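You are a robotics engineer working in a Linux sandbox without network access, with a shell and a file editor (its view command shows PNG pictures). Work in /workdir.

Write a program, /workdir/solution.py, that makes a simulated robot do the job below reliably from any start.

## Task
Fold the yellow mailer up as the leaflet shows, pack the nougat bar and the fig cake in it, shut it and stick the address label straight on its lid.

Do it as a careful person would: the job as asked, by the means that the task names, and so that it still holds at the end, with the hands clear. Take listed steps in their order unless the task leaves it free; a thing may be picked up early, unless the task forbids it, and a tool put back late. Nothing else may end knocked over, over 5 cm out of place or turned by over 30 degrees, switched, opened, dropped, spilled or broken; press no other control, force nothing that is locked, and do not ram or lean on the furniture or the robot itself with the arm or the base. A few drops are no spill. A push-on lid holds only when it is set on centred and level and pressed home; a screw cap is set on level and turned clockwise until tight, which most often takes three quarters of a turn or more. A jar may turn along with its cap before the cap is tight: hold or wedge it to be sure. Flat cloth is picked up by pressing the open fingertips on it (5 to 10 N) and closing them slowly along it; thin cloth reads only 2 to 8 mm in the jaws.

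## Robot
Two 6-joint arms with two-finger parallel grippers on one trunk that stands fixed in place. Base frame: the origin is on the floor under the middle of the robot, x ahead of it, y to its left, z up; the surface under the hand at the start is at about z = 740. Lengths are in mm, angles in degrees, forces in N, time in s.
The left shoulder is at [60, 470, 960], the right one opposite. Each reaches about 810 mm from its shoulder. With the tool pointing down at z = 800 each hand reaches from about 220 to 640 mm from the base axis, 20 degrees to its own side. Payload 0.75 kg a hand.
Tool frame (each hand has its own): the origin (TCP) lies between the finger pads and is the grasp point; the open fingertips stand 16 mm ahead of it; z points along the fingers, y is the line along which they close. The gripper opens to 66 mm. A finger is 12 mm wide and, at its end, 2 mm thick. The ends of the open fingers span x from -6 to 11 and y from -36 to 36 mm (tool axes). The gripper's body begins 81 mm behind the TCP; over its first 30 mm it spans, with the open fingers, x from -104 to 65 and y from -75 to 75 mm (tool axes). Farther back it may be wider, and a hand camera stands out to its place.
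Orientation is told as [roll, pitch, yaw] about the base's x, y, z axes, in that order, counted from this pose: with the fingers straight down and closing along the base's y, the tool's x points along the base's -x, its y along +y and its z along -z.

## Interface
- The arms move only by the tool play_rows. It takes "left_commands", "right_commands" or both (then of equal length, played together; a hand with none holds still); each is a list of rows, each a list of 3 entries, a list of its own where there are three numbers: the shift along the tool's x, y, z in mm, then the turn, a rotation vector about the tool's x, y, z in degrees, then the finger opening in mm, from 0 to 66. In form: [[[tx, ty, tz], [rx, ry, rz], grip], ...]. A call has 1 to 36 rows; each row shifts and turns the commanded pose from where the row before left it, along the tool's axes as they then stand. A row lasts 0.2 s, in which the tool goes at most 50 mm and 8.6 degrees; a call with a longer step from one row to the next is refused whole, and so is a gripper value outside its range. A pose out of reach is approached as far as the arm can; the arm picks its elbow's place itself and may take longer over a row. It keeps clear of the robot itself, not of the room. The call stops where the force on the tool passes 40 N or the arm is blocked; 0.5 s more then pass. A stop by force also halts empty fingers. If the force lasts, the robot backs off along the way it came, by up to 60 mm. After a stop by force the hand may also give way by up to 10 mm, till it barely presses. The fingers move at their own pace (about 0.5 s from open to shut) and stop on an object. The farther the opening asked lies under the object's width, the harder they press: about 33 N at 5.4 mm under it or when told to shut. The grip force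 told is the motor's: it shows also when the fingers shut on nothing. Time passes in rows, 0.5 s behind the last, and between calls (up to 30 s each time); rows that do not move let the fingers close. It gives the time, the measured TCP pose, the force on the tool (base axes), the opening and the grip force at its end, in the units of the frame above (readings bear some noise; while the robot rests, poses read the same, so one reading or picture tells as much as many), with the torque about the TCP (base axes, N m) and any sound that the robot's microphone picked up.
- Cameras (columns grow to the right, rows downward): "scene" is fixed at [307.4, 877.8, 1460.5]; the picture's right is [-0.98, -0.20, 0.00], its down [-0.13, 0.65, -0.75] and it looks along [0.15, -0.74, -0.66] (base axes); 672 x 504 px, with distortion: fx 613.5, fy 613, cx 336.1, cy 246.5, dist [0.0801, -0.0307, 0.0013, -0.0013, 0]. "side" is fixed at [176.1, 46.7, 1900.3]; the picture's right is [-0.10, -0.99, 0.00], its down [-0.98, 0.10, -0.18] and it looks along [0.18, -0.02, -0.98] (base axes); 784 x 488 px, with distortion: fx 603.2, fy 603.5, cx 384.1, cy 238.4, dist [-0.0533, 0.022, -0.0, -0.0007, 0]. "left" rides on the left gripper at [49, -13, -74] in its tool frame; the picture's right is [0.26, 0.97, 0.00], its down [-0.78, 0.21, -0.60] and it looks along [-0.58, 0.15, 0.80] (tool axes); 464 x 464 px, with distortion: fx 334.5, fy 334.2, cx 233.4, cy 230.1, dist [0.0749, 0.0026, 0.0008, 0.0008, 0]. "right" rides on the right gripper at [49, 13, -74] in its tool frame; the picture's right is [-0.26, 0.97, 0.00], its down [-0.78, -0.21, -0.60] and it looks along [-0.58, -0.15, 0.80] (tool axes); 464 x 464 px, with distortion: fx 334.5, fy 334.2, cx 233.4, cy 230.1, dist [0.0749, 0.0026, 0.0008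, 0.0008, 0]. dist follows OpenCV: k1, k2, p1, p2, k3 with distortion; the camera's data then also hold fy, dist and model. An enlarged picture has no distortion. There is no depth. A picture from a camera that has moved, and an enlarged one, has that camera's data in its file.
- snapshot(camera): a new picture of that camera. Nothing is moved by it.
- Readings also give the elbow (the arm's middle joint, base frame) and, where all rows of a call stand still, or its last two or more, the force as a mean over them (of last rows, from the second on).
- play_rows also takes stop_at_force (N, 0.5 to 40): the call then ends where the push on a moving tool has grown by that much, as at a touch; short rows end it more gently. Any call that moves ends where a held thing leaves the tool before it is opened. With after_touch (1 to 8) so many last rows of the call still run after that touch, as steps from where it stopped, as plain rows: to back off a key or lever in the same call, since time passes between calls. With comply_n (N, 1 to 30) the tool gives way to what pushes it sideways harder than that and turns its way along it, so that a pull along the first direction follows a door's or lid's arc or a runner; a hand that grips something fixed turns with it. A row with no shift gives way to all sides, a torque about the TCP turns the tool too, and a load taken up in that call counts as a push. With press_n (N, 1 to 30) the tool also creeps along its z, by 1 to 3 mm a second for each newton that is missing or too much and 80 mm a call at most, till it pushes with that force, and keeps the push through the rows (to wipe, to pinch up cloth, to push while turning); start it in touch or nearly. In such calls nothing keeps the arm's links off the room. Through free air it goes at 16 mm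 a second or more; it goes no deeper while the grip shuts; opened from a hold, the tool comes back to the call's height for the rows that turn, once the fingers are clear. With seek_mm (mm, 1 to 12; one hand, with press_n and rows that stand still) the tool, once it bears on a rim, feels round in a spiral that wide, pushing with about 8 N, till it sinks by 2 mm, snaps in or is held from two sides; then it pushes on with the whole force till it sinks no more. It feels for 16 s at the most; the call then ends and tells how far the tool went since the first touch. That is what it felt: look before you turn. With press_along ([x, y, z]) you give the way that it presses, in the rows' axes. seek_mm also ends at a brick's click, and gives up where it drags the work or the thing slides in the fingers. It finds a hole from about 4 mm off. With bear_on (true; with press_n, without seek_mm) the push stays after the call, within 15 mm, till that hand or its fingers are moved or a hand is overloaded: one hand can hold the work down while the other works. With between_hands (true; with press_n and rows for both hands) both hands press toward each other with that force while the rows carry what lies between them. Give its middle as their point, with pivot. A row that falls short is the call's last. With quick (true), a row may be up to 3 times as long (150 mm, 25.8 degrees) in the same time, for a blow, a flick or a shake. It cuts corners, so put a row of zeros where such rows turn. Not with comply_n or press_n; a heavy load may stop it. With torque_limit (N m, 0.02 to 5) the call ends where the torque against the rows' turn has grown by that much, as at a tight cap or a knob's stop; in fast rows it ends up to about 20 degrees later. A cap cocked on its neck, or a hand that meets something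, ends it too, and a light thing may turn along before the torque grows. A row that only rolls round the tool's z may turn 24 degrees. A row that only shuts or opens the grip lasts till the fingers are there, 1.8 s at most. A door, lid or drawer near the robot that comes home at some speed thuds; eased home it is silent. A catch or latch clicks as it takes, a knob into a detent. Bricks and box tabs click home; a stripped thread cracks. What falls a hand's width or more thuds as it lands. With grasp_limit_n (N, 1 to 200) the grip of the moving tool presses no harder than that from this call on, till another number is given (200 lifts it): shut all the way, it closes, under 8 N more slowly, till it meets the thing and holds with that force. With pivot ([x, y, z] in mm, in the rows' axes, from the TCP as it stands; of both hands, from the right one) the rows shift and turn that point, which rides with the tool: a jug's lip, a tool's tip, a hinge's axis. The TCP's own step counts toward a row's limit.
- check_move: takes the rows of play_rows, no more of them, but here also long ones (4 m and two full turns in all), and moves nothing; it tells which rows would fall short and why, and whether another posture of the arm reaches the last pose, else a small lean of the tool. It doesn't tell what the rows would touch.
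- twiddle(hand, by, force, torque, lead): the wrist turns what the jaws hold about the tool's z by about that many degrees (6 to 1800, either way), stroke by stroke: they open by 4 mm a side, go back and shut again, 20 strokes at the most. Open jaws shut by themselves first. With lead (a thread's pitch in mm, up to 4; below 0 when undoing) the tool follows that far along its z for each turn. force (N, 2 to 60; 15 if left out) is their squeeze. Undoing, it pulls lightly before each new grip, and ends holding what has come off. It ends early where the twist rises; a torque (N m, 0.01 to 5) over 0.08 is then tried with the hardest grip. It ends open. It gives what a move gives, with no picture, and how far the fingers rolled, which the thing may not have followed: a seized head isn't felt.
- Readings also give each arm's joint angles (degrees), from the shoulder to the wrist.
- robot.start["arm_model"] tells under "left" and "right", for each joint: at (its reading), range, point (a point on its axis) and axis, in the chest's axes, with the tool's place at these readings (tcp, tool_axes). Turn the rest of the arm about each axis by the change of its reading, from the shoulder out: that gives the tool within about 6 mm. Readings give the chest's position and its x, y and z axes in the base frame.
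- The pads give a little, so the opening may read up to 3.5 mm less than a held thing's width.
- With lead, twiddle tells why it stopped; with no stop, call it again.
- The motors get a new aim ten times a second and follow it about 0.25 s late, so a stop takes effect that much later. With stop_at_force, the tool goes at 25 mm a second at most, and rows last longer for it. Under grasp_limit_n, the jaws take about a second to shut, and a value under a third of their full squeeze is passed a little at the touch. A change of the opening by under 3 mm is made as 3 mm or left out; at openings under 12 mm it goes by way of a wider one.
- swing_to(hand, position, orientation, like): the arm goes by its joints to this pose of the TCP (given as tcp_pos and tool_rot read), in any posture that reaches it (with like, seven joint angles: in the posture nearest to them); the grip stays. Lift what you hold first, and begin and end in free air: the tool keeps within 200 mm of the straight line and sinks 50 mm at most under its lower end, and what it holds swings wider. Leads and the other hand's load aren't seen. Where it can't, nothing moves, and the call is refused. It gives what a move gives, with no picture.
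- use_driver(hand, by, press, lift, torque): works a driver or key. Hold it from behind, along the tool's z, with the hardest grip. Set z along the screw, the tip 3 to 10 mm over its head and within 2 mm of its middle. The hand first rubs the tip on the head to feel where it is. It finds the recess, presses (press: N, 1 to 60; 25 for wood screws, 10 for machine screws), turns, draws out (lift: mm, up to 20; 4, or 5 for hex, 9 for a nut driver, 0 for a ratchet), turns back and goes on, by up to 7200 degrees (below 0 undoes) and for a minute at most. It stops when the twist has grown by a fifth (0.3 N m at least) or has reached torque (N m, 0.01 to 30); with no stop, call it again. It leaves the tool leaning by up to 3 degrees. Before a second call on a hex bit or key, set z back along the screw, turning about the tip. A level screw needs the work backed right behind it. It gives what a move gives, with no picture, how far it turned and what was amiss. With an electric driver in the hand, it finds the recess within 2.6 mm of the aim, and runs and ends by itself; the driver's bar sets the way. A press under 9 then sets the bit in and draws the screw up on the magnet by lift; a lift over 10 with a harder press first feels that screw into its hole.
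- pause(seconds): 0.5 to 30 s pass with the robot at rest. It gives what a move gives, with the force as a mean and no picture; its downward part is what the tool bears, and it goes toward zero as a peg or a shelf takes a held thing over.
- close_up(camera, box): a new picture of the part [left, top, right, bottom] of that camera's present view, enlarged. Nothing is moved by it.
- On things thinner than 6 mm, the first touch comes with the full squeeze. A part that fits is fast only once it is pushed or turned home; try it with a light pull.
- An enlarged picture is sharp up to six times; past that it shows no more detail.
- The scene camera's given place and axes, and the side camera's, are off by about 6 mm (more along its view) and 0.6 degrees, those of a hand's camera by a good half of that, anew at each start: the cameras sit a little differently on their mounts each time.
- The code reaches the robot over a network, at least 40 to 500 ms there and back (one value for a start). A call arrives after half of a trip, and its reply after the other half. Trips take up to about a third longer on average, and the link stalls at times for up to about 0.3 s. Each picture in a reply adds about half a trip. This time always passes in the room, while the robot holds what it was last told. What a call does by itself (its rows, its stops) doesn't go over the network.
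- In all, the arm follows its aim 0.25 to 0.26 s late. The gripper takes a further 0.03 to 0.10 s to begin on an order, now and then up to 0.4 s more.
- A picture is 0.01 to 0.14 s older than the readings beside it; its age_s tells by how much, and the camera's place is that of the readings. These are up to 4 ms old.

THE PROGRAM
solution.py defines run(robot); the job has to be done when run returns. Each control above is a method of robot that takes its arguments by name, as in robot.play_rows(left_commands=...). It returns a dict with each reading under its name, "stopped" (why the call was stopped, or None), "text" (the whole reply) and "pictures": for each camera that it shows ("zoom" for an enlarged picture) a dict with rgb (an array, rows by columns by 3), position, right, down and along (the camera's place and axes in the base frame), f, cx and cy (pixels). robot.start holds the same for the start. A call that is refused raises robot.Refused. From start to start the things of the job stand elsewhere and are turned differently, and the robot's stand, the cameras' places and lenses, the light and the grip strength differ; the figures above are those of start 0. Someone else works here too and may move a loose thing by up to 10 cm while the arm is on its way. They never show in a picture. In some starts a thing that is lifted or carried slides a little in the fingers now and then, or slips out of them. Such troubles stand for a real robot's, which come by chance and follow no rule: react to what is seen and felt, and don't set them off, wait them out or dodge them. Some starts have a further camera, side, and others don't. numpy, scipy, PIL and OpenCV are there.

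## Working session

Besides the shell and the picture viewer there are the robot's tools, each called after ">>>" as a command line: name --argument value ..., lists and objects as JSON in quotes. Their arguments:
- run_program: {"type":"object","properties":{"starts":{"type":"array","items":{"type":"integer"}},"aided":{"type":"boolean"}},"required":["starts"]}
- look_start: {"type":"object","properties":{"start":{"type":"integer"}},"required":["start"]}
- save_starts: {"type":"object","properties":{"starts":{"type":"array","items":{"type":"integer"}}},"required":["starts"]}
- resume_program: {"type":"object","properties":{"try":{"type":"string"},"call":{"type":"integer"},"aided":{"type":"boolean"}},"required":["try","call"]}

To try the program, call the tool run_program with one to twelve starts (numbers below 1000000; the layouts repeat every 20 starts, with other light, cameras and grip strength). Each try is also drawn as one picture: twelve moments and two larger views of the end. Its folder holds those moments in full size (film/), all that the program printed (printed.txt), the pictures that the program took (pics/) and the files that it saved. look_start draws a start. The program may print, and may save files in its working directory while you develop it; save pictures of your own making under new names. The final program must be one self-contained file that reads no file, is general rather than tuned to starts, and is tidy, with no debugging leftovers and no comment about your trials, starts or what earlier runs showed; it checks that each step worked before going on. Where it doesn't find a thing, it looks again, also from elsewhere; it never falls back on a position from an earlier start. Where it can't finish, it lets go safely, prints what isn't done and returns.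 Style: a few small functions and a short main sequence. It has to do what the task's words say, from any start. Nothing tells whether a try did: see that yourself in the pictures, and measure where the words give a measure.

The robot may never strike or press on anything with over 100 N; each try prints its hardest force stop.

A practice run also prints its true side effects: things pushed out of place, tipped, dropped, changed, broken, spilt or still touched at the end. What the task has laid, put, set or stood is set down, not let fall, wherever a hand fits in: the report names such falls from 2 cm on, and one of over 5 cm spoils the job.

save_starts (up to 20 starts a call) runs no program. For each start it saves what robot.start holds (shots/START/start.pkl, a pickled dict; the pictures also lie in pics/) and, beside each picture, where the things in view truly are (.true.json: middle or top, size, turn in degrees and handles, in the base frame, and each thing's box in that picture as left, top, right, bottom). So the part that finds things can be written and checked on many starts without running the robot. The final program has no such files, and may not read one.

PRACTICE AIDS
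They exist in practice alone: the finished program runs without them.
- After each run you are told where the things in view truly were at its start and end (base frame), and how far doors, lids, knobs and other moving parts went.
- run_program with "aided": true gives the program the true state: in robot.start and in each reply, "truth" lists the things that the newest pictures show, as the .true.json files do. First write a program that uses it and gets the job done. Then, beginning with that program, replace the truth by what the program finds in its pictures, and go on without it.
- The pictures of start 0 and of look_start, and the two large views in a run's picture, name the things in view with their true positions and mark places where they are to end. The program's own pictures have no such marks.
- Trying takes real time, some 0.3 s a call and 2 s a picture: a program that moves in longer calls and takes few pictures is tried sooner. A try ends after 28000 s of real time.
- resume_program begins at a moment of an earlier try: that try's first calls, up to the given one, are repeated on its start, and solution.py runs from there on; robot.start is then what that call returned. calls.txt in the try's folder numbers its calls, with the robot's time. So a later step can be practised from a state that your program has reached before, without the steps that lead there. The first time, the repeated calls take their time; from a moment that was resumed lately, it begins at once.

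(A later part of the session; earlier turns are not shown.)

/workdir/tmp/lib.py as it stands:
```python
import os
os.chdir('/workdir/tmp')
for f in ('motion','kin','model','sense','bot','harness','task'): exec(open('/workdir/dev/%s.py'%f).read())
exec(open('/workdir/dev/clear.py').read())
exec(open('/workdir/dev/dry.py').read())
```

```bash
cd /workdir && cat exp/p0.py exp/e21.py exp/e22.py; cat dev/motion.py dev/harness.py build.sh last.sh dev/lib0.py; cat tmp/vt.py
```

```text
def prefix0(robot):
    rig,a=calibrate(robot); B=box_pose(*rig.blank); a.snap('side')
    Rl=lean(20,0,180); Rr=lean(20,180,0)
    two=lambda B,z:dict(left=(B@tip([-85,0,z],Rl),0),right=(B@tip([85,0,z],Rr),0))
    a.go(joint=True,step=40,**two(B,50))
    a.go(**two(B,10)); a.settle('left','right')
    a.go(step=6,**two(B,-2))
    B=box_pose(438,33,-90); a.go(step=4,turn=1,**two(B,-2)); tr(a,'slow')
    a.go(**two(B,50)); a.go(joint=True,step=40,**PARK); a.snap('side'); tr(a,'dragged')
    box=Box(trueB(a)); a.strict=True
    return a,box,Side(box,-1),Side(box,1)
def main(robot):
    a,box,L,R=prefix0(robot); flat=box_pose(390,30,-90)
    g=raise_front(a,L); crease_front(a,box,g,flat)
    gb=raise_back(a,R,g,flat); a.snap('scene'); a.snap('side'); tr(a,'walls')
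    fold_ear(a,L,gb,'fear'); fold_ear(a,L,gb,'bear'); a.snap('right'); tr(a,'ears')
    fold_side(a,L,gb); a.snap('scene'); a.snap('right'); tr(a,'side')
    look(a,box); v=L; h=v.near; Rr=frame(-EZ,x=-EX)@Rz(0)
    Rr=frame(-EZ,x=EY)
    a.go(**{h:v.put(tip([92,-15,75],Rr),0)}); a.go(**{h:v.put(tip([92,-15,68],Rr),0)}); a.settle(h)
    for f in (5,12,20,26):
        a.go(step=4,wait=1,**{h:v.put(tip([92,-15,62],Rr),0,-f*EZ)}); tr(a,'press %d'%f); note([l for l in a.r['text'].split('\n') if not l.startswith(('left','right','chest','time'))])
    a.go(**{h:v.put(tip([92,-15,100],Rr),0)}); a.snap('right'); tr(a,'end')
    g=take_wall(a,L); let_go(a,'right',30,70); look(a,box,'front','back'); g.renew(a); tr(a,'swapped')
    carry(a,box,[g],box_pose(385,100,-90),press=3); carry(a,box,[g],press=12,wait=1); tr(a,'shifted')
    fold_ear(a,R,g,'fear',165); fold_ear(a,R,g,'bear',165); a.snap('scene'); look(a,box,'front','back','fearR','bearR'); tr(a,'right ears')
    fold_side(a,R,g); look(a,box); press_top(a,R); a.snap('scene'); tr(a,'right side')
    global MUTE; MUTE=('outer','top','inner','bear','fear')
    a.go(joint=True,step=40,right=(PARK['right'],30)); carry(a,box,[g],box_pose(395,40,-90),press=3); carry(a,box,[g],press=12,wait=1); tr(a,'centre')
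    fold_wing(a,R,g); look(a,box); g=take_wall(a,R); let_go(a,'left',30,70); carry(a,box,[g],press=12,wait=1)
    fold_wing(a,L,g); pin_down(a,R); crease_tuck(a,L); shut_lid(a,L); a.snap('scene'); look(a,box,'lid','tuck'); tr(a,'ready')
def label_frame(a):
    t=[x for x in a.robot.start['truth'] if x['name']=='address label'][0]; return T(np.array(t['centre'])+[3.5,-2.3,-.5],Rz(t['yaw']))
def lab(a,tag):
    a.snap('side'); note(tag,[(x['centre'],x['yaw'],x['tilt'],x['size'],x['foot_top_z']) for x in a.r['truth'] if x['name']=='address label'],a.r.get('heard')); a.show('right')
def label_part(a,box):
    h='right'; N=label_frame(a); note('label',N[:3,3])
    G=lambda tilt:tip([28,-17,0],Rz(80)@Rx(-tilt)@frame(EY,y=EZ)); M=N@G(20)
    a.go(joint=True,step=30,**{h:(shift(0,0,30)@M@shift(0,0,-50),24)}); a.go(step=10,**{h:N@shift(30,-5,0)@G(20)}); a.settle(h); a.snap(h); note(a.q[h])
    a.go(step=8,**{h:M}); a.settle(h); a.snap(h); clamp(a,h); a.snap(h); lab(a,'pinched')
    a.go(step=4,**{h:N@shift(0,-30,6)@G(20)}); lab(a,'pulled'); a.snap(h)
    a.go(**{h:N@shift(0,-45,60)@G(20)}); lab(a,'up'); a.snap(h); look(a,box)
    P=box.B@shift(0,.5,62.5)
    a.go(**{h:P@shift(0,0,70)@G(20)}); a.settle(h); lab(a,'over'); a.snap(h); note(a.q[h]); pts=xf(P,[[-70,-40,0],[70,40,0],[70,-40,80],[-70,40,80]]); a.zoom('scene',pts)
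    a.go(joint=True,step=40,left=(box.B@tip([-60,-90,110],lean(50,60,90)),66)); a.snap('left')
    def shot(tag): lab(a,tag); a.zoom('scene',xf(P,[[-55,-35,0],[55,35,0],[55,-35,30],[-55,35,30]]))
    dab=lambda X,z,f=0,Y=0:(P@tip([X,Y,z],lean(30,0,90)),30,-f*EZ)
    a.go(joint=True,step=40,left=dab(-70,50))
    a.go(**{h:P@shift(-7,0,38)@G(20)}); a.settle(h); shot('near')
    a.go(step=3,**{h:[P@shift(-7,0,29)@G(20),P@shift(-3,0,18)@G(20)]}); a.settle(h); shot('touch')
    a.go(step=3,**{h:P@shift(-.5,0,8)@G(24)}); a.settle(h); shot('low')
    a.go(left=dab(-28,12)); a.settle('left'); a.go(step=4,wait=1,left=[dab(-28,3),dab(-28,3,8)]); shot('held')
    a.go(wait=2,**{h:(P@shift(-.5,0,11)@G(24),8)}); shot('opened')
    a.go(step=4,**{h:P@shift(30,0,16)@G(24)}); shot('out'); a.go(**{h:P@shift(100,0,70)@G(24)})
    for X in (-14,0,14,30):
        a.go(left=a.aim('left')); a.go(left=dab(X-7,14)); a.go(step=4,wait=1,left=[dab(X,8),dab(X,3),dab(X,3,8)])
    a.go(left=a.aim('left')); a.go(left=dab(20,60)); a.go(joint=True,step=40,**PARK); shot('done')
import numpy as np, pickle, cv2
from scipy.spatial.transform import Rotation as Rot
R0=np.diag([-1.,1,-1])
HANDS=('left','right')
def rpy2R(r): return Rot.from_euler('xyz',r,degrees=True).as_matrix()@R0
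def R2rpy(R): return Rot.from_matrix(R@R0).as_euler('xyz',degrees=True).tolist()
def rv(v): return Rot.from_rotvec(np.array(v,float),degrees=True).as_matrix()
def logR(R): return Rot.from_matrix(R).as_rotvec(degrees=True)
def unit(v): v=np.array(v,float); return v/np.linalg.norm(v)
def T(p,R):
    M=np.eye(4); M[:3,:3]=R; M[:3,3]=p; return M
def frame(z,y=None,x=None):
    z=unit(z)
    if y is not None:
        x=unit(np.cross(y,z)); y=np.cross(z,x)
    else:
        y=unit(np.cross(z,x)); x=np.cross(y,z)
    return np.array([x,y,z]).T
class Bot:
    def __init__(s,robot):
        s.robot=robot; s.r=robot.start; s.log=[]
        s.cmd={h:s.read(h) for h in HANDS}
        s.grip={h:s.r[h+'_width'] for h in HANDS}
    def read(s,h): return T(s.r[h+'_tcp_pos'],rpy2R(s.r[h+'_tool_rot']))
    def swing(s,h,M,**k):
        s.r=s.robot.swing_to(hand=h,position=[float(v) for v in M[:3,3]],orientation=R2rpy(M[:3,:3]),**k); s.cmd[h]=M.copy(); return s.r
    def play(s,paths,**k):
        """paths: hand -> list of (pose, grip), one per row"""
        n=len(next(iter(paths.values())))
        for i in range(0,n,36):
            a={}
            for h,P in paths.items():
                rows=[]
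                for M,g in P[i:i+36]:
                    D=np.linalg.inv(s.cmd[h])@M
                    rows.append([D[:3,3].tolist(),logR(D[:3,:3]).tolist(),float(g)]); s.cmd[h]=M.copy(); s.grip[h]=g
                a[h+'_commands']=rows
            s.r=s.robot.play_rows(**a,**k)
            if s.r['stopped']:
                print('STOPPED',s.r['stopped']); break
        return s.r
    def go(s,step=40,turn=8,wait=0,kw={},**tg):
        """tg: hand -> pose | (pose,grip) | list of these"""
        W={}
        for h,v in tg.items():
            v=v if isinstance(v,list) else [v]; g=s.grip[h]; W[h]=[(s.cmd[h],g)]
            for w in v:
                if isinstance(w,tuple): w,g=w
                W[h].append((w,g))
        n=max(len(w) for w in W.values())
        for w in W.values(): w+= [w[-1]]*(n-len(w))
        P={h:[] for h in W}
        for i in range(1,n):
            k=1
            for w in W.values():
                A,B=w[i-1][0],w[i][0]
                k=max(k,int(np.ceil(max(np.linalg.norm(B[:3,3]-A[:3,3])/step,np.linalg.norm(logR(A[:3,:3].T@B[:3,:3]))/turn))))
            for h,w in W.items():
                A,B=w[i-1][0],w[i][0]; d=logR(A[:3,:3].T@B[:3,:3])
                for j in range(1,k+1): P[h].append((T(A[:3,3]+(B[:3,3]-A[:3,3])*j/k,A[:3,:3]@rv(d*j/k)),w[i][1]))
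        for h in P: P[h]+=[P[h][-1]]*wait
        return s.play(P,**kw)
    def show(s,h,tag=''):
        M=s.read(h); C=s.cmd[h]
        print(tag,h[0],'t',s.r['time'],'cmd',C[:3,3].round(1),'err',(M[:3,3]-C[:3,3]).round(1),'rot',logR(M[:3,:3]@C[:3,:3].T).round(1),'F',s.r.get(h+'_mean force',s.r[h+'_force']),'w',s.r[h+'_width'])
    def snap(s,cam,tag=''):
        r=s.robot.snapshot(camera=cam); p=r['pictures'][cam]
        s.log.append(dict(tag=tag,cam=cam,pic=p,r={k:v for k,v in s.r.items() if k not in('pictures','text')},truth=r.get('truth'),cmd={h:s.cmd[h].copy() for h in HANDS}))
        return p
    def zoom(s,cam,X,half,tag=''):
        p=s.robot.start['pictures'][cam]; d=np.array(X,float)-p['position']; z=d@p['along']; h=half*p['f']/z
        c=p['cx']+p['f']*(d@p['right'])/z,p['cy']+p['f']*(d@p['down'])/z
        H,W=p['rgb'].shape[:2]
        r=s.robot.close_up(camera=cam,box=[float(max(0,c[0]-h*W/H)),float(max(0,c[1]-h)),float(min(W,c[0]+h*W/H)),float(min(H,c[1]+h))])
        s.log.append(dict(tag=tag,cam=cam+'zoom',pic=r['pictures']['zoom'],r={k:v for k,v in s.r.items() if k not in('pictures','text')},truth=r.get('truth'),cmd={h:s.cmd[h].copy() for h in HANDS}))
        return r
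    def save(s): pickle.dump((s.robot.start,s.log),open('log.pkl','wb'))
VERBOSE=True; SEEN={}; MUTE=()
class Tape:
    """development only: records calls, and replays an earlier try's replies up to a call"""
    def __init__(s,robot,resume):
        s.robot=robot; s.Refused=robot.Refused; s.tape=[]; s.old=[]; s.start=robot.start
        if resume:
            s.start,old=pickle.load(open('/workdir/runs/%s/tape.pkl'%resume[0],'rb')); s.old=old[:resume[1]]
        s.live=False; s.cmd={h:T(s.start[h+'_tcp_pos'],rpy2R(s.start[h+'_tool_rot'])) for h in HANDS}
    def __getattr__(s,name):
        def call(**k):
            i=len(s.tape)
            if i<len(s.old):
                assert s.old[i][0]==name,(i,name,s.old[i][0]); k,r=s.old[i][1:]
                for h in HANDS:
                    for row in k.get(h+'_commands') or []: s.cmd[h]=s.cmd[h]@T(row[0],rv(row[1]))
                    if r.get('stopped'): s.cmd[h]=T(r[h+'_tcp_pos'],rpy2R(r[h+'_tool_rot']))
            else:
                s.live=True
                try: r=getattr(s.robot,name)(**k)
                except s.robot.Refused as e: note('REFUSED',e); raise
            s.tape.append((name,k,r)); return dict(r)
        return call
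def run(robot):
    t=Tape(robot,RESUME)
    try: main(t)
    except Fail as e: print('FAIL',e); note('FAIL',e)
    finally: pickle.dump((t.start,t.tape),open('tape.pkl','wb'))
SHORT={'left inner wall':'innerL','right inner wall':'innerR','left wall top':'topL','right wall top':'topR','left outer wall':'outerL','right outer wall':'outerR','left back ear':'bearL','right back ear':'bearR','left front ear':'fearL','right front ear':'fearR','front wall':'front','back wall':'back','lid':'lid','tuck flap':'tuck','left lid wing':'wingL','right lid wing':'wingR'}
def truth(r):
    t=r.get('truth') or []; ang={SHORT[x['name'][14:]]:x['now'] for x in t if 'now' in x}
    m=[x for x in t if x['name']=='yellow mailer']
    return (m[0]['centre'],m[0]['yaw'],m[0]['tilt']) if m else None,ang
def tr(a,tag=''):
    p,ang=truth(a.r); ang={**SEEN,**ang}; SEEN.clear(); note(tag,'#',a.calls,'t',a.r['time'],p,' '.join('%s=%.0f'%(k,ang[k]) for k in PANELS if k in ang and abs(ang[k])>.6 and not k.startswith(MUTE)),[l for l in a.r['text'].split('\n') if 'sound' in l or 'click' in l] or '')
    if VERBOSE:
        for h in HANDS:
            if h in a.moved: a.show(h,'   ')
def peek(a,B,name,tag='',ang={},cam='side'):
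    P=np.array(PANELS[name][3]); a.zoom(cam,xf(B@panel_frames(ang)[name],np.c_[P,0*P[:,0]]),margin=12)
def trueB(a,off=(3.5,-2.3)):
    p,_=truth(a.r); return box_pose(p[0][0]+off[0],p[0][1]+off[1],p[1])
def look(a,box,*names,hung=None,keep=0):
    a.snap('side'); p,ang=truth(a.r)
    for n in names:
        if n not in ang: peek(a,box.B,n,ang=box.ang); ang.update(truth(a.r)[1])
    SEEN.update(ang)
    if keep: return
    if hung:
        box.ang.update(ang); box.B=a.at(hung.v.near)@np.linalg.inv(hung.pose())@box.B; note('hung',box.B[:3,3],p); return
    if p is None: note('no box'); return
    B=trueB(a); 0 and note('   moved',(np.linalg.inv(box.B)@B)[:3,3],logR(box.B[:3,:3].T@B[:3,:3])); box.B=B; box.ang.update(ang)
#!/bin/bash
# usage: build.sh exp.py [try call]
cat dev/motion.py dev/kin.py dev/model.py dev/sense.py dev/bot.py dev/harness.py dev/task.py exp/p0.py $1 > solution.py
if [ -n "$2" ]; then echo "RESUME=('$2',$3)" >> solution.py; else echo "RESUME=None" >> solution.py; fi
python3 -m py_compile solution.py
#!/bin/bash
# notes of the last run from the LAST line matching the pattern
d=$(ls -d runs/* | tail -1); echo $d; n=$(grep -n "${1:-^blank}" $d/notes.txt | tail -1 | cut -d: -f1); tail -n +$((n+1)) $d/notes.txt | uniq | sed 's/ \([lr]\) # [0-9]* aim.*err/\1/; s/ rot \[[^]]*\]//; s/ t [0-9.]* / /; s/\.0\([],]\)/\1/g; s/ wingR=1\b//; s/ [a-zA-Z]*=-\?1\b//g; s/  */ /g' | cut -c1-200 | sed ':a;N;$!ba;s/\n \([lr] \[\)/ | \1/g'
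import numpy as np, pickle, cv2
from scipy.spatial.transform import Rotation as Rot
R0=np.diag([-1.,1,-1])
def rpy2R(r): return Rot.from_euler('xyz',r,degrees=True).as_matrix()@R0
def R2rpy(R): return Rot.from_matrix(R@R0).as_euler('xyz',degrees=True).tolist()
def proj(p,X):
    d=np.array(X,float)-p['position']; z=d@p['along']
    return np.array([p['cx']+p['f']*(d@p['right'])/z,p['cy']+p['f']*(d@p['down'])/z])
def zoom(robot,cam,X,half):
    p=robot.start['pictures'][cam]; c=proj(p,X); z=(np.array(X)-p['position'])@p['along']; h=half*p['f']/z
    H,W=p['rgb'].shape[:2]
    return robot.close_up(camera=cam,box=[float(max(0,c[0]-h*W/H)),float(max(0,c[1]-h)),float(min(W,c[0]+h*W/H)),float(min(H,c[1]+h))])
import pickle,sys,time
for f in ('a_geometry','b_mailer','c_vision'): exec(open('/workdir/src/%s.py'%f).read())
np.set_printoptions(precision=1,suppress=True,linewidth=200)
OLD={n:(n if ' ' not in n else {'back ear':'bear','front ear':'fear'}.get(n.split(' ',1)[1],n.split(' ',1)[1])+n[0].upper()) for n in NAMES[1:]}
def camera(d):
    c=Camera(d['pic']); c.pose=d['pose']
    for h in HANDS:
        S=hand_shape(h,d['w'][h])
        for p in S[:2] if h==d['cam'] else S: c.hide(apply(d['tool'][h],p))
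        _,P,_=links(h,d['q'][h])
        if h!=d['cam']:
            for a,b in ((P[0],P[2]),(P[2],P[3])): c.hide(np.concatenate([p+corners(*[(-32,32)]*3) for p in (a,b)]))
    return c
def overlay(c,m,size=450):
    im=(255*(c.rgb[...,::-1]/255)**.8).astype(np.uint8).copy(); im[c.hidden>0]=im[c.hidden>0]//2+np.uint8([40,0,0])
    panel,place,along,across,kind=visible_edges(m.frames(),c.pose[:3,3]); uv=c.project(place)
    lo=np.clip(uv.min(0)-15,0,c.size-20).astype(int); hi=np.clip(uv.max(0)+15,20,c.size).astype(int); k=size/(hi-lo).max()
    im=cv2.resize(im[lo[1]:hi[1],lo[0]:hi[0]],None,fx=k,fy=k,interpolation=cv2.INTER_CUBIC)
    for p,kd in zip((uv-lo+.5)*k-.5,kind): cv2.circle(im,tuple(np.round(p).astype(int).tolist()),1,[(255,0,255),(0,0,255),(255,80,0)][kd],-1)
    o=np.zeros((size,size,3),np.uint8); o[:im.shape[0],:im.shape[1]]=im[:size,:size]; return o
def sheet(ims,cols):
    ims=ims+[ims[0]*0]*(-len(ims)%cols); cv2.imwrite('/workdir/tmp/a.png',np.vstack([np.hstack(ims[i:i+cols]) for i in range(0,len(ims),cols)]))
if __name__=='__main__':
    D={d['call']:d for d in pickle.load(open('/workdir/tmp/data056.pkl','rb'))}; rng=np.random.default_rng(0); ims=[]
    for calls in ([89],[90],[147],[147,148],[186],[186,188],[244],[333],[343],[103,104],[160]):
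        d=D[calls[0]]; true=Mailer(on_table(d['P'][0][0]+3.5,d['P'][0][1]-2.3,d['P'][1]),{n:d['ang'].get(OLD[n],0) for n in OLD})
        doubt=np.r_[8,8,.7,.5,.5,4,np.full(16,5.)]; e=rng.normal(size=22)*doubt*.8
        b=Mailer(nudge(true.pose,e),{n:true.angles[n]+x for n,x in zip(NAMES[1:],e[6:])}); cs=[camera(D[c]) for c in calls]
        t=time.time(); f=Fit(cs,b,doubt); m=f.mailer()
        print(calls,'%.1fs sc %.2f'%(time.time()-t,f.score()),e[[0,1,5]],'->',change_between(m.pose,true.pose,true.pose[:3,3])[[0,1,5]],'sd',f.spread[[0,1,5]],' '.join('%s %.0f(%.0f)'%(OLD[n],m.angles[n]-true.angles[n],s) for n,s in zip(NAMES[1:],f.spread[6:]) if s<3))
        ims.append(overlay(cs[-1],m))
    sheet(ims[:9],3)
```

```bash
cd /workdir && cat tmp/maps.py tmp/lay.py dev/dry.py; cat tmp/t2.py; ls -d runs/* | tail -5; for d in runs/047* runs/053* runs/056*; do stat -c '%w %y' $d; tail -2 $d/calls.txt | cut -c1-150; done; python3 tmp/lay.py
```

```text
exec(open('/workdir/tmp/lib.py').read())
import json,glob
ims=[]
for s in range(20):
    st=pickle.load(open(f'/workdir/shots/{s}/start.pkl','rb')); c=Cam(st['pictures']['side'])
    px=4.; X,Y=np.meshgrid(np.arange(900,100,-px),np.arange(720,-560,-px),indexing='ij')
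    im=sample(c.rgb,c.project(np.stack([X,Y,0*X+742],-1)))[...,::-1].copy()
    im=np.clip(im*(110/np.median(im[...,1][40:160,60:260])),0,255).astype(np.uint8)
    P=lambda x,y:(int((720-y)/px),int((900-x)/px))
    B=box_pose(390,30,-90)
    for v in PANELS.values(): cv2.polylines(im,[np.array([P(*p[:2]) for p in xf(B,np.c_[np.array(v[3]),np.zeros(len(v[3]))])])],True,(255,0,255),1)
    cv2.putText(im,str(s),(3,14),0,.5,(0,0,255),2); ims.append(im)
sheet(ims,4)
import json,glob
for s in range(20):
    T={}
    for f in sorted(glob.glob(f'shots/{s}/pics/*.true.json')):
        for t in json.load(open(f))['things']: T[t['name']]=t
    g=lambda n:('%4d %4d %4d'%(*T[n]['centre'][:2],T[n]['yaw'])) if n in T else '      -       '
    import pickle; st=pickle.load(open(f'shots/{s}/start.pkl','rb'))
    print('%2d'%s,'|',g('yellow mailer'),'|',g('nougat bar'),'|',g('fig cake'),'|',g('address label'),'|',[int(v) for v in st['pictures']['scene']['position']])
class IdealRig:
    def tool(s,h,q): return fk(h,q)
    def joints(s,h,M,near=None): return ik(h,M,near)
class Dry(Arms):
    """kinematic dry run: prints the least gaps of each call"""
    def __init__(s,box):
        s.rig=IdealRig(); s.box=box; s.calls=0; s.q={h:ik(h,PARK[h]) for h in HANDS}; s.grip={h:66 for h in HANDS}; s.load={h:np.zeros(3) for h in HANDS}
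        s.bias={h:np.zeros(6) for h in HANDS}; s.states=None; s.ims=[]; s.r={'left_gripper_force':30,'right_gripper_force':30,'text':''}; s.eye=(-.5,.6,.7); s.near=6; s.quiet=False; s.dry=True
    def read(s,h): return s.q[h]
    def settle(s,*a,**k): pass
    def show(s,*a): pass
    def snap(s,*a): pass
    def zoom(s,*a,**k): pass
    def run(s,Q,wait=0,**k):
        s.calls+=1; n=len(next(iter(Q.values()))); G={}; pl=99; fd=99; hg=(99,''); zm={h:99 for h in Q}; qs={h:np.array([r[0] for r in Q[h]]) for h in Q}
        for i in range(n):
            for h in Q: s.q[h],s.grip[h],s.load[h]=Q[h][i]
            if s.quiet: continue
            B,ang=(s.box.B,s.box.ang) if s.states is None else s.states[s.rowsof[i]]
            if s.states is not None and i+1<n and s.rowsof[i+1]==s.rowsof[i]: continue
            M={h:fk(h,s.q[h]) for h in HANDS}
            for h in HANDS:
                w=s.grip[h]
                for g in card_gaps(h,M[h],w,B,ang,s.near):
                    if h not in Q and 'finger' in g: continue
                    a,b=g.split(':'); a=h[0].upper()+':'+a; G[a]=min(G.get(a,99),int(b))
                if h in Q: pl=min(pl,plate_gap(h,M[h],w)); zm[h]=min(zm[h],xf(M[h],hand_pts(h,w)[0])[:,2].min()-TABLE)
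            W=np.r_[xf(M['right'],hand_pts('right',s.grip['right'])[0]),arm_pts('right',M['right'])-[0,0,40]]
            fd=min(fd,np.hypot(np.maximum(W[:,1]+200,0),np.maximum(W[:,2]-817,0)).min())
            hg=min(hg,hands_gap(M['left'],s.grip['left'],M['right'],s.grip['right']))
        s.states=None
        if s.quiet: return True
        o=['#%d n%d'%(s.calls,n)]
        for h in Q:
            q=qs[h]; bad=(q<QLO+3).any() or (q>QHI-3).any() or (abs(q[:,4])<13).any()
            o.append('%s%s%s z%.0f'%(h[0].upper(),'!!' if bad else '',str(q[-1].round().astype(int)).replace('  ',' '),zm[h])+(' j5min %.0f j2max %.0f'%(abs(q[:,4]).min(),q[:,1].max()) if bad else ''))
        if 'right' in Q and fd<45: o.append('FEEDER %.0f'%fd)
        if pl<40: o.append('PLATE %.0f'%pl)
        if hg[0]<30: o.append('HANDS %.0f %s'%hg)
        print(' '.join(o),' '.join('%s:%d'%kv for kv in G.items()))
        return True
    def pic(s,eye=None,**k): s.ims.append(render(s.box.B,s.box.ang,{h:(fk(h,s.q[h]),s.grip[h]) for h in HANDS},eye or s.eye,**{'size':340,**k}))
def tr(a,tag=''):
    if not a.quiet: print('   --',tag)
def look(a,box,*k,**kw): pass
def note(*a): pass
exec(open('/workdir/tmp/lib.py').read())
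box=Box(box_pose(395,40,-90)); a=Dry(box); L=Side(box,-1); R=Side(box,1)
box.ang.update(front=90,back=90,outerL=90,topL=92,innerL=88,bearL=90,fearL=90,outerR=90,topR=92,innerR=88,bearR=90,fearR=90,wingL=90,wingR=90); a.quiet=True
g=take_wall(a,R); a.quiet=False
try: pin_down(a,R); crease_tuck(a,L); shut_lid(a,L)
except Fail as e: print(e)
runs/052_start11
runs/053_start11
runs/054_start11
runs/055_start11
runs/056_start11
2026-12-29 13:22:05.354932398 +0000 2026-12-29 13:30:36.854951093 +0000
243 449.6 s play_rows
244 449.7 s snapshot
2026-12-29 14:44:54.611114021 +0000 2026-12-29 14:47:53.323120553 +0000
344 610.8 s snapshot
345 611.0 s close_up
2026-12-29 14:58:22.575143551 +0000 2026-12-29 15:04:35.051157165 +0000
429 720.9 s snapshot
430 721.3 s close_up
 0 |  324  -52  -77 |  542  318  -71 |  403  312   29 |  391 -365 -125 | [307, 877, 1460]
 1 |  514   -8   89 |  523  313 -134 |  381  317   62 |  394 -289 -103 | [-306, 946, 2253]
 2 |  498   13   91 |  408  324  156 |  525  443  117 |  421 -281 -109 | [99, 857, 1566]
 3 |  233  138  -81 |  449  485  -53 |  238  419 -154 |  465 -336  -73 | [81, 1180, 1713]
 4 |  346   89 -155 |  496  336  102 |  253  360 -156 |  246 -306  -70 | [339, -515, 1708]
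 5 |  340   -4 -116 |  457  350 -177 |  298  340    9 |  510 -318 -110 | [-38, 1190, 2142]
 6 |  293    1 -102 |  381  505  155 |  289  340  135 |  347 -287  -77 | [80, 789, 1523]
 7 |  295   36 -105 |  451  324  111 |  308  386  -15 |  396 -347  -78 | [126, 614, 1684]
 8 |  354  -46  -77 |  476  322  155 |  397  473   17 |  485 -268  -84 | [751, -357, 1669]
 9 |  331   -2  172 |  267  380 -151 |  432  287   11 |  391 -366  -63 | [-272, 683, 1939]
10 |  360  169  174 |  460  310  -13 |  487  407 -175 |  468 -319  -58 | [262, 943, 1411]
11 |  333   -6  -96 |  501  412   69 |  291  330  147 |  477 -396  -68 | [581, 749, 1519]
12 |  400   37   61 |  433  518   79 |  287  420  -59 |  429 -290  -79 | [34, 894, 1528]
13 |  352   33 -171 |  372  493  -62 |  391  322 -119 |  344 -318  -85 | [156, 889, 1548]
14 |  311  121  -84 |  556  412  -69 |  407  398  109 |  466 -327  -55 | [224, 920, 1394]
15 |  328   93  -89 |  535  417 -134 |  511  614  117 |  383 -261  -93 | [128, 1006, 1448]
16 |  345  136 -122 |  529  378  163 |  306  571  108 |  303 -289 -100 | [99, 27, 1882]
17 |  322   10  -80 |  236  471    7 |  367  356 -175 |  292 -278  -91 | [-299, 960, 1666]
18 |  332   57  -64 |  465  350   77 |  233  334  106 |  331 -349  -76 | [272, 885, 1535]
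19 |  256   45 -116 |  355  379   10 |  438  526  -45 |  293 -313  -82 | [138, 961, 1457]
```

```bash
cd /workdir && python3 tmp/maps.py && python3 - <<'E'
import json,glob
for s in (4,11):
    T={}
    for f in sorted(glob.glob(f'shots/{s}/pics/*.true.json')):
        for t in json.load(open(f))['things']: T[t['name']]=t
    print([ (k,v.get('centre'),v.get('size'),v.get('yaw')) for k,v in T.items() if not k.startswith('yellow mailer ') and 'now' not in v])
E
```

```text
[('yellow mailer', [346.0, 89.0, 741.0], [196.0, 118.0, 3.0], -155.0), ('nougat bar', [496.0, 336.0, 748.0], [135.0, 45.0, 17.0], 102.0), ('fig cake', [253.0, 360.0, 749.0], [100.0, 50.0, 18.0], -156.0), ('address label', [246.0, -306.0, 816.0], [76.0, 50.0, 0.0], -70.0), ('label feeder', [301.0, -287.0, 777.0], [120.0, 118.0, 75.0], -70.0)]
[('yellow mailer', [333.0, -6.0, 741.0], [196.0, 118.0, 3.0], -96.0), ('nougat bar', [501.0, 412.0, 748.0], [135.0, 45.0, 17.0], 69.0), ('fig cake', [291.0, 330.0, 749.0], [100.0, 50.0, 18.0], 147.0), ('address label', [477.0, -396.0, 816.0], [76.0, 50.0, 0.0], -68.0)]
```

View /workdir/tmp/a.png

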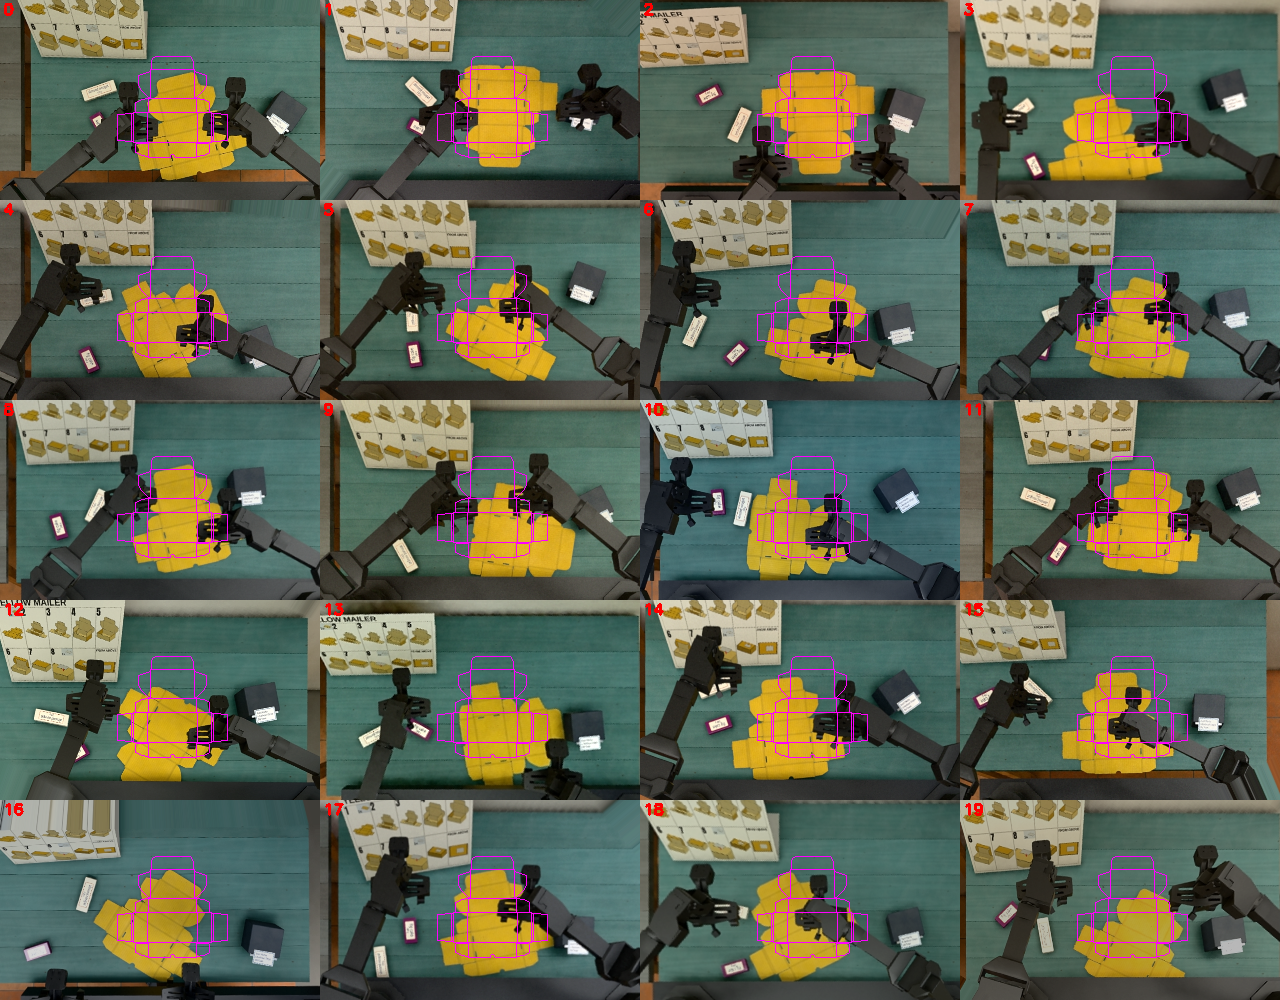

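```bash
cd /workdir && ls runs/026_start11/ runs/026_start11/pics | head -70 | tr '\n' ' '; cat runs/056_start11/printed.txt | tail -5; grep -n "slow\|dragged" runs/056_start11/notes.txt; cat tmp/sheet.py
```

```text
runs/026_start11/: calls.txt film film.png notes.txt pics printed.txt solution.py tape.pkl  runs/026_start11/pics: 051_side.json 051_side.png 066_side.json 066_side.png 088_scene.json 088_scene.png 094_side.json 094_side.png 113_scene.json 113_scene.png 114_side.json 114_side.png 36:slow # 46 t 96.0 ([420.0, 29.0, 741.0], -95.0, 0)  
39:dragged # 49 t 101.8 ([420.0, 29.0, 742.0], -95.0, 0)  
import sys,cv2,numpy as np,glob
d=sorted(glob.glob('/workdir/runs/*'))[-1] if sys.argv[1]=='-' else '/workdir/runs/'+sys.argv[1]
fs=[f for f in sorted(glob.glob(d+'/pics/*.png')) if any(k in f.split('/')[-1] for k in sys.argv[2].split(','))]
cols=int(sys.argv[3]); S=int(sys.argv[4]); lo=int(sys.argv[5]) if len(sys.argv)>5 else 0; hi=int(sys.argv[6]) if len(sys.argv)>6 else 999
ims=[]
for f in fs[lo:hi]:
    im=cv2.imread(f); im=cv2.resize(im,(S,int(S*im.shape[0]/im.shape[1])),interpolation=cv2.INTER_AREA); im=(255*(im/255.)**.7).astype(np.uint8)
    cv2.putText(im,f.split('/')[-1][:-4],(3,12),0,.45,(255,255,255),1); ims.append(im)
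H=max(i.shape[0] for i in ims); ims=[np.pad(i,((0,H-i.shape[0]),(0,0),(0,0))) for i in ims]; ims+=[ims[0]*0]*(-len(ims)%cols)
cv2.imwrite('/workdir/tmp/a.png',np.vstack([np.hstack(ims[i:i+cols]) for i in range(0,len(ims),cols)]))
```

```bash
cd /workdir && python3 tmp/sheet.py 026_start11 side,scene 2 600 1 3
```

```text
(no output)
```

View /workdir/tmp/a.png

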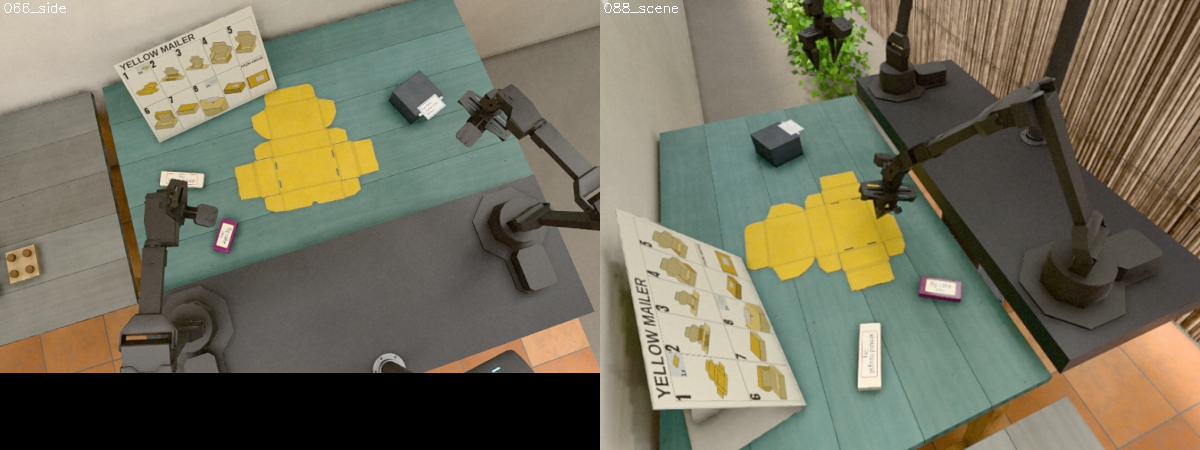

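```bash
cd /workdir && cat dev/clear.py dev/kin.py; cat tmp/lib.py; python3 - <<'E'
import pickle
st,tape=pickle.load(open('/workdir/runs/056_start11/tape.pkl','rb'))
print([k for k in st])
print([(i+1,n,k.get('camera')) for i,(n,k,r) in enumerate(tape[:45]) if n!='play_rows'])
print(tape[0][2]['text']); print([k for k in tape[1][2]]); print({k:v for k,v in tape[1][2]['pictures']['zoom'].items() if k!='rgb'},tape[1][2]['pictures']['zoom']['rgb'].shape)
print(tape[1][2]['text'])
E
```

```text
from scipy.spatial import ConvexHull, cKDTree
def _box(x,y,z): return np.array([[a,b,c] for a in x for b in y for c in z],float)
def parts(h,w):
    P={}
    for s in (1,-1):
        f=[(x,s*(w/2+y),z) for z,xs,t in ((15,(-3,8),2),(-38,(-24,21),24),(-55,(-28,29),26)) for x in xs for y in (0,t)]
        P['finger%+d'%s]=np.array(f,float)
        P['root%+d'%s]=_box((-21,21),(s*(w/2+3),s*(w/2+28)),(-55,-78))
    P['rail']=_box((-28,22),(-76,76),(-77,-100))
    P['motor']=_box((-40,14),(-25,25),(-87,-137))
    P['cam']=_box((22,64),(-13*SIDE[h]-10,-13*SIDE[h]+10),(-73,-95))
    P['dummy']=np.array([(x,y,z) for x,z in ((-40,-117),(-62,-116),(-105,-97),(-115,-120),(-72,-139),(-40,-135)) for y in (-22,22)],float)
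    P['wrist']=_box((-30,30),(-30,30),(-137,-230))
    return P
_C={}
def _surf(V,d):
    H=ConvexHull(V); o=[]
    for s in H.simplices:
        a,b,c=V[s]; n=int(max(np.linalg.norm(a-b),np.linalg.norm(a-c),np.linalg.norm(b-c))/d)+1
        o+=[a+(b-a)*i/n+(c-a)*j/n for i in range(n+1) for j in range(n+1-i)]
    o=np.array(o); return o[np.unique(np.round(o/d*1.6),axis=0,return_index=True)[1]]
def hand_pts(h,w):
    k=(h,round(w))
    if k not in _C:
        P=parts(h,round(w)); S={n:np.r_[V,_surf(V,3 if 'fing' in n else 6)] for n,V in P.items()}
        _C[k]=np.concatenate(list(S.values())),np.concatenate([[n]*len(v) for n,v in S.items()])
    return _C[k]
def arm_pts(h,M):
    q=ik(h,M)
    if q is None: return np.zeros((0,3))
    _,P,_=chain(h,q); return np.linspace(P[3],P[2],16)
def poly_dist(P,poly):
    A=np.array(poly,float); Bv=np.roll(A,-1,0); D=Bv-A
    t=np.clip(((P[:,None]-A)*D).sum(-1)/((D*D).sum(-1)+1e-9),0,1); d=np.linalg.norm(P[:,None]-A-t[...,None]*D,axis=-1).min(1)
    cr=((A[:,1]>P[:,None,1])!=(Bv[:,1]>P[:,None,1]))&(P[:,None,0]<A[:,0]+(P[:,None,1]-A[:,1])*D[:,0]/(D[:,1]+1e-12))
    return np.where(cr.sum(1)%2,-d,d)
def card_gaps(h,M,w,B,ang,near=8):
    P,N=hand_pts(h,w); W=xf(M,P); out=[]
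    for n,F in panel_frames(ang).items():
        L=xf(np.linalg.inv(B@F),W); dz=np.abs(L[:,2]-THICK/2)-THICK/2; k=np.nonzero(dz<near)[0]
        if not len(k): continue
        e=poly_dist(L[k,:2],PANELS[n][3]); d=np.where(e>0,np.hypot(e,np.maximum(dz[k],0)),dz[k])
        i=d.argmin()
        if d[i]<near: out.append('%s/%s:%.0f'%(n,N[k[i]],d[i]))
    return out
def plate_gap(h,M,w):
    W=xf(M,hand_pts(h,w)[0]); return np.hypot(np.maximum(W[:,0]-172,0),np.maximum(W[:,2]-845,0)).min()
def hands_gap(Ml,wl,Mr,wr):
    A,na=hand_pts('left',wl); Bp,nb=hand_pts('right',wr); A=xf(Ml,A); Bp=xf(Mr,Bp)
    d,j=cKDTree(Bp).query(A,distance_upper_bound=80); i=d.argmin()
    best=(d[i],na[i]+'/'+nb[j[i]]) if np.isfinite(d[i]) else (80,'')
    fa,fb=arm_pts('left',Ml),arm_pts('right',Mr)
    for X,Y,r in ((fa,Bp,35),(fb,A,35),(fa,fb,70)):
        if len(X) and len(Y):
            e=cKDTree(Y).query(X)[0].min()-r
            if e<best[0]: best=(e,'forearm')
    return best
def report(B,ang,tag='',near=8,**hands):
    s=[str(tag)]
    for h,(M,w) in hands.items():
        q=ik(h,M); bad=q is None or (q<QLO+4).any() or (q>QHI-4).any() or abs(q[4])<15
        W=xf(M,hand_pts(h,w)[0])
        s.append('%s%s %s pl%.0f zmin%.0f %s'%(h[0].upper(),'!!' if bad else '',None if q is None else q.round().astype(int),min(99,plate_gap(h,M,w)),W[:,2].min()-TABLE,' '.join(card_gaps(h,M,w,B,ang,near))))
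    if len(hands)==2: s.append('hands %.0f %s'%hands_gap(*hands['left'],*hands['right']))
    print(' | '.join(s))
def render(B,ang,hands={},eye=(-.3,.6,.75),size=420,span=420,mid=None,extra=[]):
    z=-unit(eye); x=unit(np.cross(z,[0,0,1]) if abs(z[2])<.999 else [0,-1,0]); y=np.cross(z,x); Rv=np.array([x,y,z])
    mid=xf(B,[0,20,60]) if mid is None else np.array(mid); k=size/span
    im=np.full((size,size,3),(120,130,70),np.uint8); Z=np.full((size,size),1e9); gx,gy=np.meshgrid(np.arange(size),np.arange(size))
    def face(V,col,edge=False):
        U=(V-mid)@Rv.T; U[:,:2]=U[:,:2]*k+size/2; n=np.cross(V[1]-V[0],V[-1]-V[0]); 
        if len(V)>3: n=sum(np.cross(V[i]-V[0],V[i+1]-V[0]) for i in range(1,len(V)-1))
        n=n/(np.linalg.norm(n)+1e-9); nv=Rv@n
        if abs(nv[2])<.02: return
        m=np.zeros((size,size),np.uint8); pts=np.round(U[:,:2]).astype(np.int32); cv2.fillPoly(m,[pts],1)
        if edge: cv2.polylines(m,[pts],True,2)
        d=U[0,2]-((gx-U[0,0])*nv[0]+(gy-U[0,1])*nv[1])/k/nv[2]; s=(m>0)&(d<Z+(m==2)*.5); Z[s]=d[s]
        im[s]=np.array(col)*(.5+.5*abs(n@unit([.3,.5,.8]))); im[s&(m==2)]=(0,60,90)
    for n,F in panel_frames(ang).items():
        P=np.array(PANELS[n][3]); face(xf(B@F,np.c_[P,np.full(len(P),THICK/2)]),(40,210,250),True)
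    solids=[(xf(M,V),(200,120,120) if h=='left' else (120,120,220)) for h,(M,w) in hands.items() for V in parts(h,w).values()]
    for V,col in solids+[(_box((60,172),(-400,400),(820,845)),(60,60,60))]+extra:
        for s in ConvexHull(V).simplices: face(V[s],col)
    return im
def sheet(ims,cols=3,name='a.png'):
    ims=list(ims); ims+=[ims[0]*0]*(-len(ims)%cols); cv2.imwrite(name,np.vstack([np.hstack(ims[i:i+cols]) for i in range(0,len(ims),cols)]))
SIDE={'left':1,'right':-1}
QLO=np.array([-175,-104,2,-175,-105,-175.]); QHI=np.array([175,70,178,175,126,175.])
def Rz(a): c,s=np.cos(np.radians(a)),np.sin(np.radians(a)); return np.array([[c,-s,0],[s,c,0],[0,0,1]])
def Ry(a): c,s=np.cos(np.radians(a)),np.sin(np.radians(a)); return np.array([[c,0,s],[0,1,0],[-s,0,c]])
def Rx(a): c,s=np.cos(np.radians(a)),np.sin(np.radians(a)); return np.array([[1,0,0],[0,c,-s],[0,s,c]])
L1=np.hypot(60,300); OFF=np.degrees(np.arctan2(60,300)); L2=300.; L3=199.7
def chain(h,q):
    sg=SIDE[h]; S=np.array([60,sg*470,960.])
    A=Rz(-sg*q[0]); B=A@Ry(q[1]); E=S+B@[60,0,300]; C=B@Ry(q[2]); W=E+C[:,2]*L2
    D=C@Rz(-sg*q[3]); R=D@Ry(q[4])@Rz(-sg*q[5])
    return T(W+R[:,2]*L3,R),[S,S,E,W,W,W],[-sg*A[:,2],A[:,1],A[:,1],-sg*C[:,2],D[:,1],-sg*R[:,2]]
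def fk(h,q): return chain(h,q)[0]
def jac(h,q):
    M,P,A=chain(h,q)
    return np.array([np.r_[np.cross(a,M[:3,3]-p),a] for p,a in zip(P,A)]).T
def ik(h,M,near=None):
    sg=SIDE[h]; w=M[:3,3]-M[:3,2]*L3-[60,sg*470,960.]
    q1=-sg*np.degrees(np.arctan2(w[1],w[0])); r=np.hypot(w[0],w[1]); d=np.linalg.norm(w)
    c=(d*d-L1*L1-L2*L2)/(2*L1*L2)
    if abs(c)>1: return None
    bend=np.arccos(c); up=np.arctan2(r,w[2])-np.arctan2(L2*np.sin(bend),L1+L2*np.cos(bend))
    q2=np.degrees(up)-OFF; q3=np.degrees(bend)+OFF
    G=(Rz(-sg*q1)@Ry(q2+q3)).T@M[:3,:3]
    a=np.degrees(np.arctan2(G[1,2],G[0,2])); b=np.degrees(np.arccos(np.clip(G[2,2],-1,1))); c=np.degrees(np.arctan2(G[2,1],-G[2,0]))
    q=np.array([q1,q2,q3,-sg*a,b,-sg*c])
    if near is not None:
        o=np.array([q1,q2,q3,-sg*a+180,-b,-sg*c+180])
        for v in (q,o): v[[3,5]]=near[[3,5]]+(v[[3,5]]-near[[3,5]]+180)%360-180
        if np.abs(o-near).sum()<np.abs(q-near).sum(): q=o
    return q
def q6(v): return np.array(v)[[0,1,3,4,5,6]]
import os
os.chdir('/workdir/tmp')
for f in ('motion','kin','model','sense','bot','harness','task'): exec(open('/workdir/dev/%s.py'%f).read())
exec(open('/workdir/dev/clear.py').read())
exec(open('/workdir/dev/dry.py').read())
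['stopped', 'text', 'time', 'left_tcp_pos', 'left_tool_rot', 'left_force', 'left_moment', 'left_width', 'left_gripper_force', 'left_joint angles', 'left_elbow', 'right_tcp_pos', 'right_tool_rot', 'right_force', 'right_moment', 'right_width', 'right_gripper_force', 'right_joint angles', 'right_elbow', 'chest position', 'chest axes', 'truth', 'pictures', 'arm_model']
[(2, 'close_up', 'scene'), (3, 'close_up', 'side'), (5, 'snapshot', 'left'), (7, 'snapshot', 'left'), (9, 'snapshot', 'left'), (11, 'snapshot', 'left'), (13, 'snapshot', 'left'), (15, 'snapshot', 'left'), (17, 'snapshot', 'left'), (19, 'snapshot', 'left'), (22, 'snapshot', 'right'), (24, 'snapshot', 'right'), (26, 'snapshot', 'right'), (28, 'snapshot', 'right'), (30, 'snapshot', 'right'), (32, 'snapshot', 'right'), (34, 'snapshot', 'right'), (36, 'snapshot', 'right'), (38, 'snapshot', 'side')]
time: 5.2
left_tcp_pos: [331.0, 399.7, 1003.5]
left_tool_rot: [1.4, -0.1, -117.7]
left_force: [8.6, -3.5, 1.3]
left_moment: [-0.02, -0.04, 0.03]
left_width: 66.0
left_gripper_force: 0.1
left_joint angles: [14.3, -14.6, 0.0, 116.6, 0.4, 76.7, -103.6]
left_elbow: [43.0, 474.0, 1265.0]
right_tcp_pos: [330.2, -399.5, 1003.0]
right_tool_rot: [-1.2, -0.5, 117.9]
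right_force: [9.2, 2.8, 2.3]
right_moment: [-0.1, 0.19, -0.02]
right_width: 66.0
right_gripper_force: 0.2
right_joint angles: [14.1, -14.6, 0.0, 116.7, 0.8, 76.9, -104.1]
right_elbow: [41.9, -474.1, 1265.1]
left joints allow a turn about the tool's z of: [70.0, -280.0]
right joints allow a turn about the tool's z of: [280.0, -70.0]
chest position: [-0.1, 0.2, 959.9]
chest axes: [[1.0, 0.0, 0.0], [0.0, 1.0, 0.0], [0.0, 0.0, 1.0]]
['stopped', 'text', '3.60 times; it has an f, cx and cy of its own', 'truth', 'pictures']
{'position': array([ 581.8,  749.5, 1519.1]), 'right': array([-0.9171,  0.3986,  0.    ]), 'down': array([ 0.2876,  0.6617, -0.6924]), 'along': array([-0.276 , -0.635 , -0.7215]), 'f': 1507.8, 'cx': 540.7, 'cy': 272.9, 'age_s': 0.086} (506, 672, 3)
3.60 times; it has an f, cx and cy of its own
```

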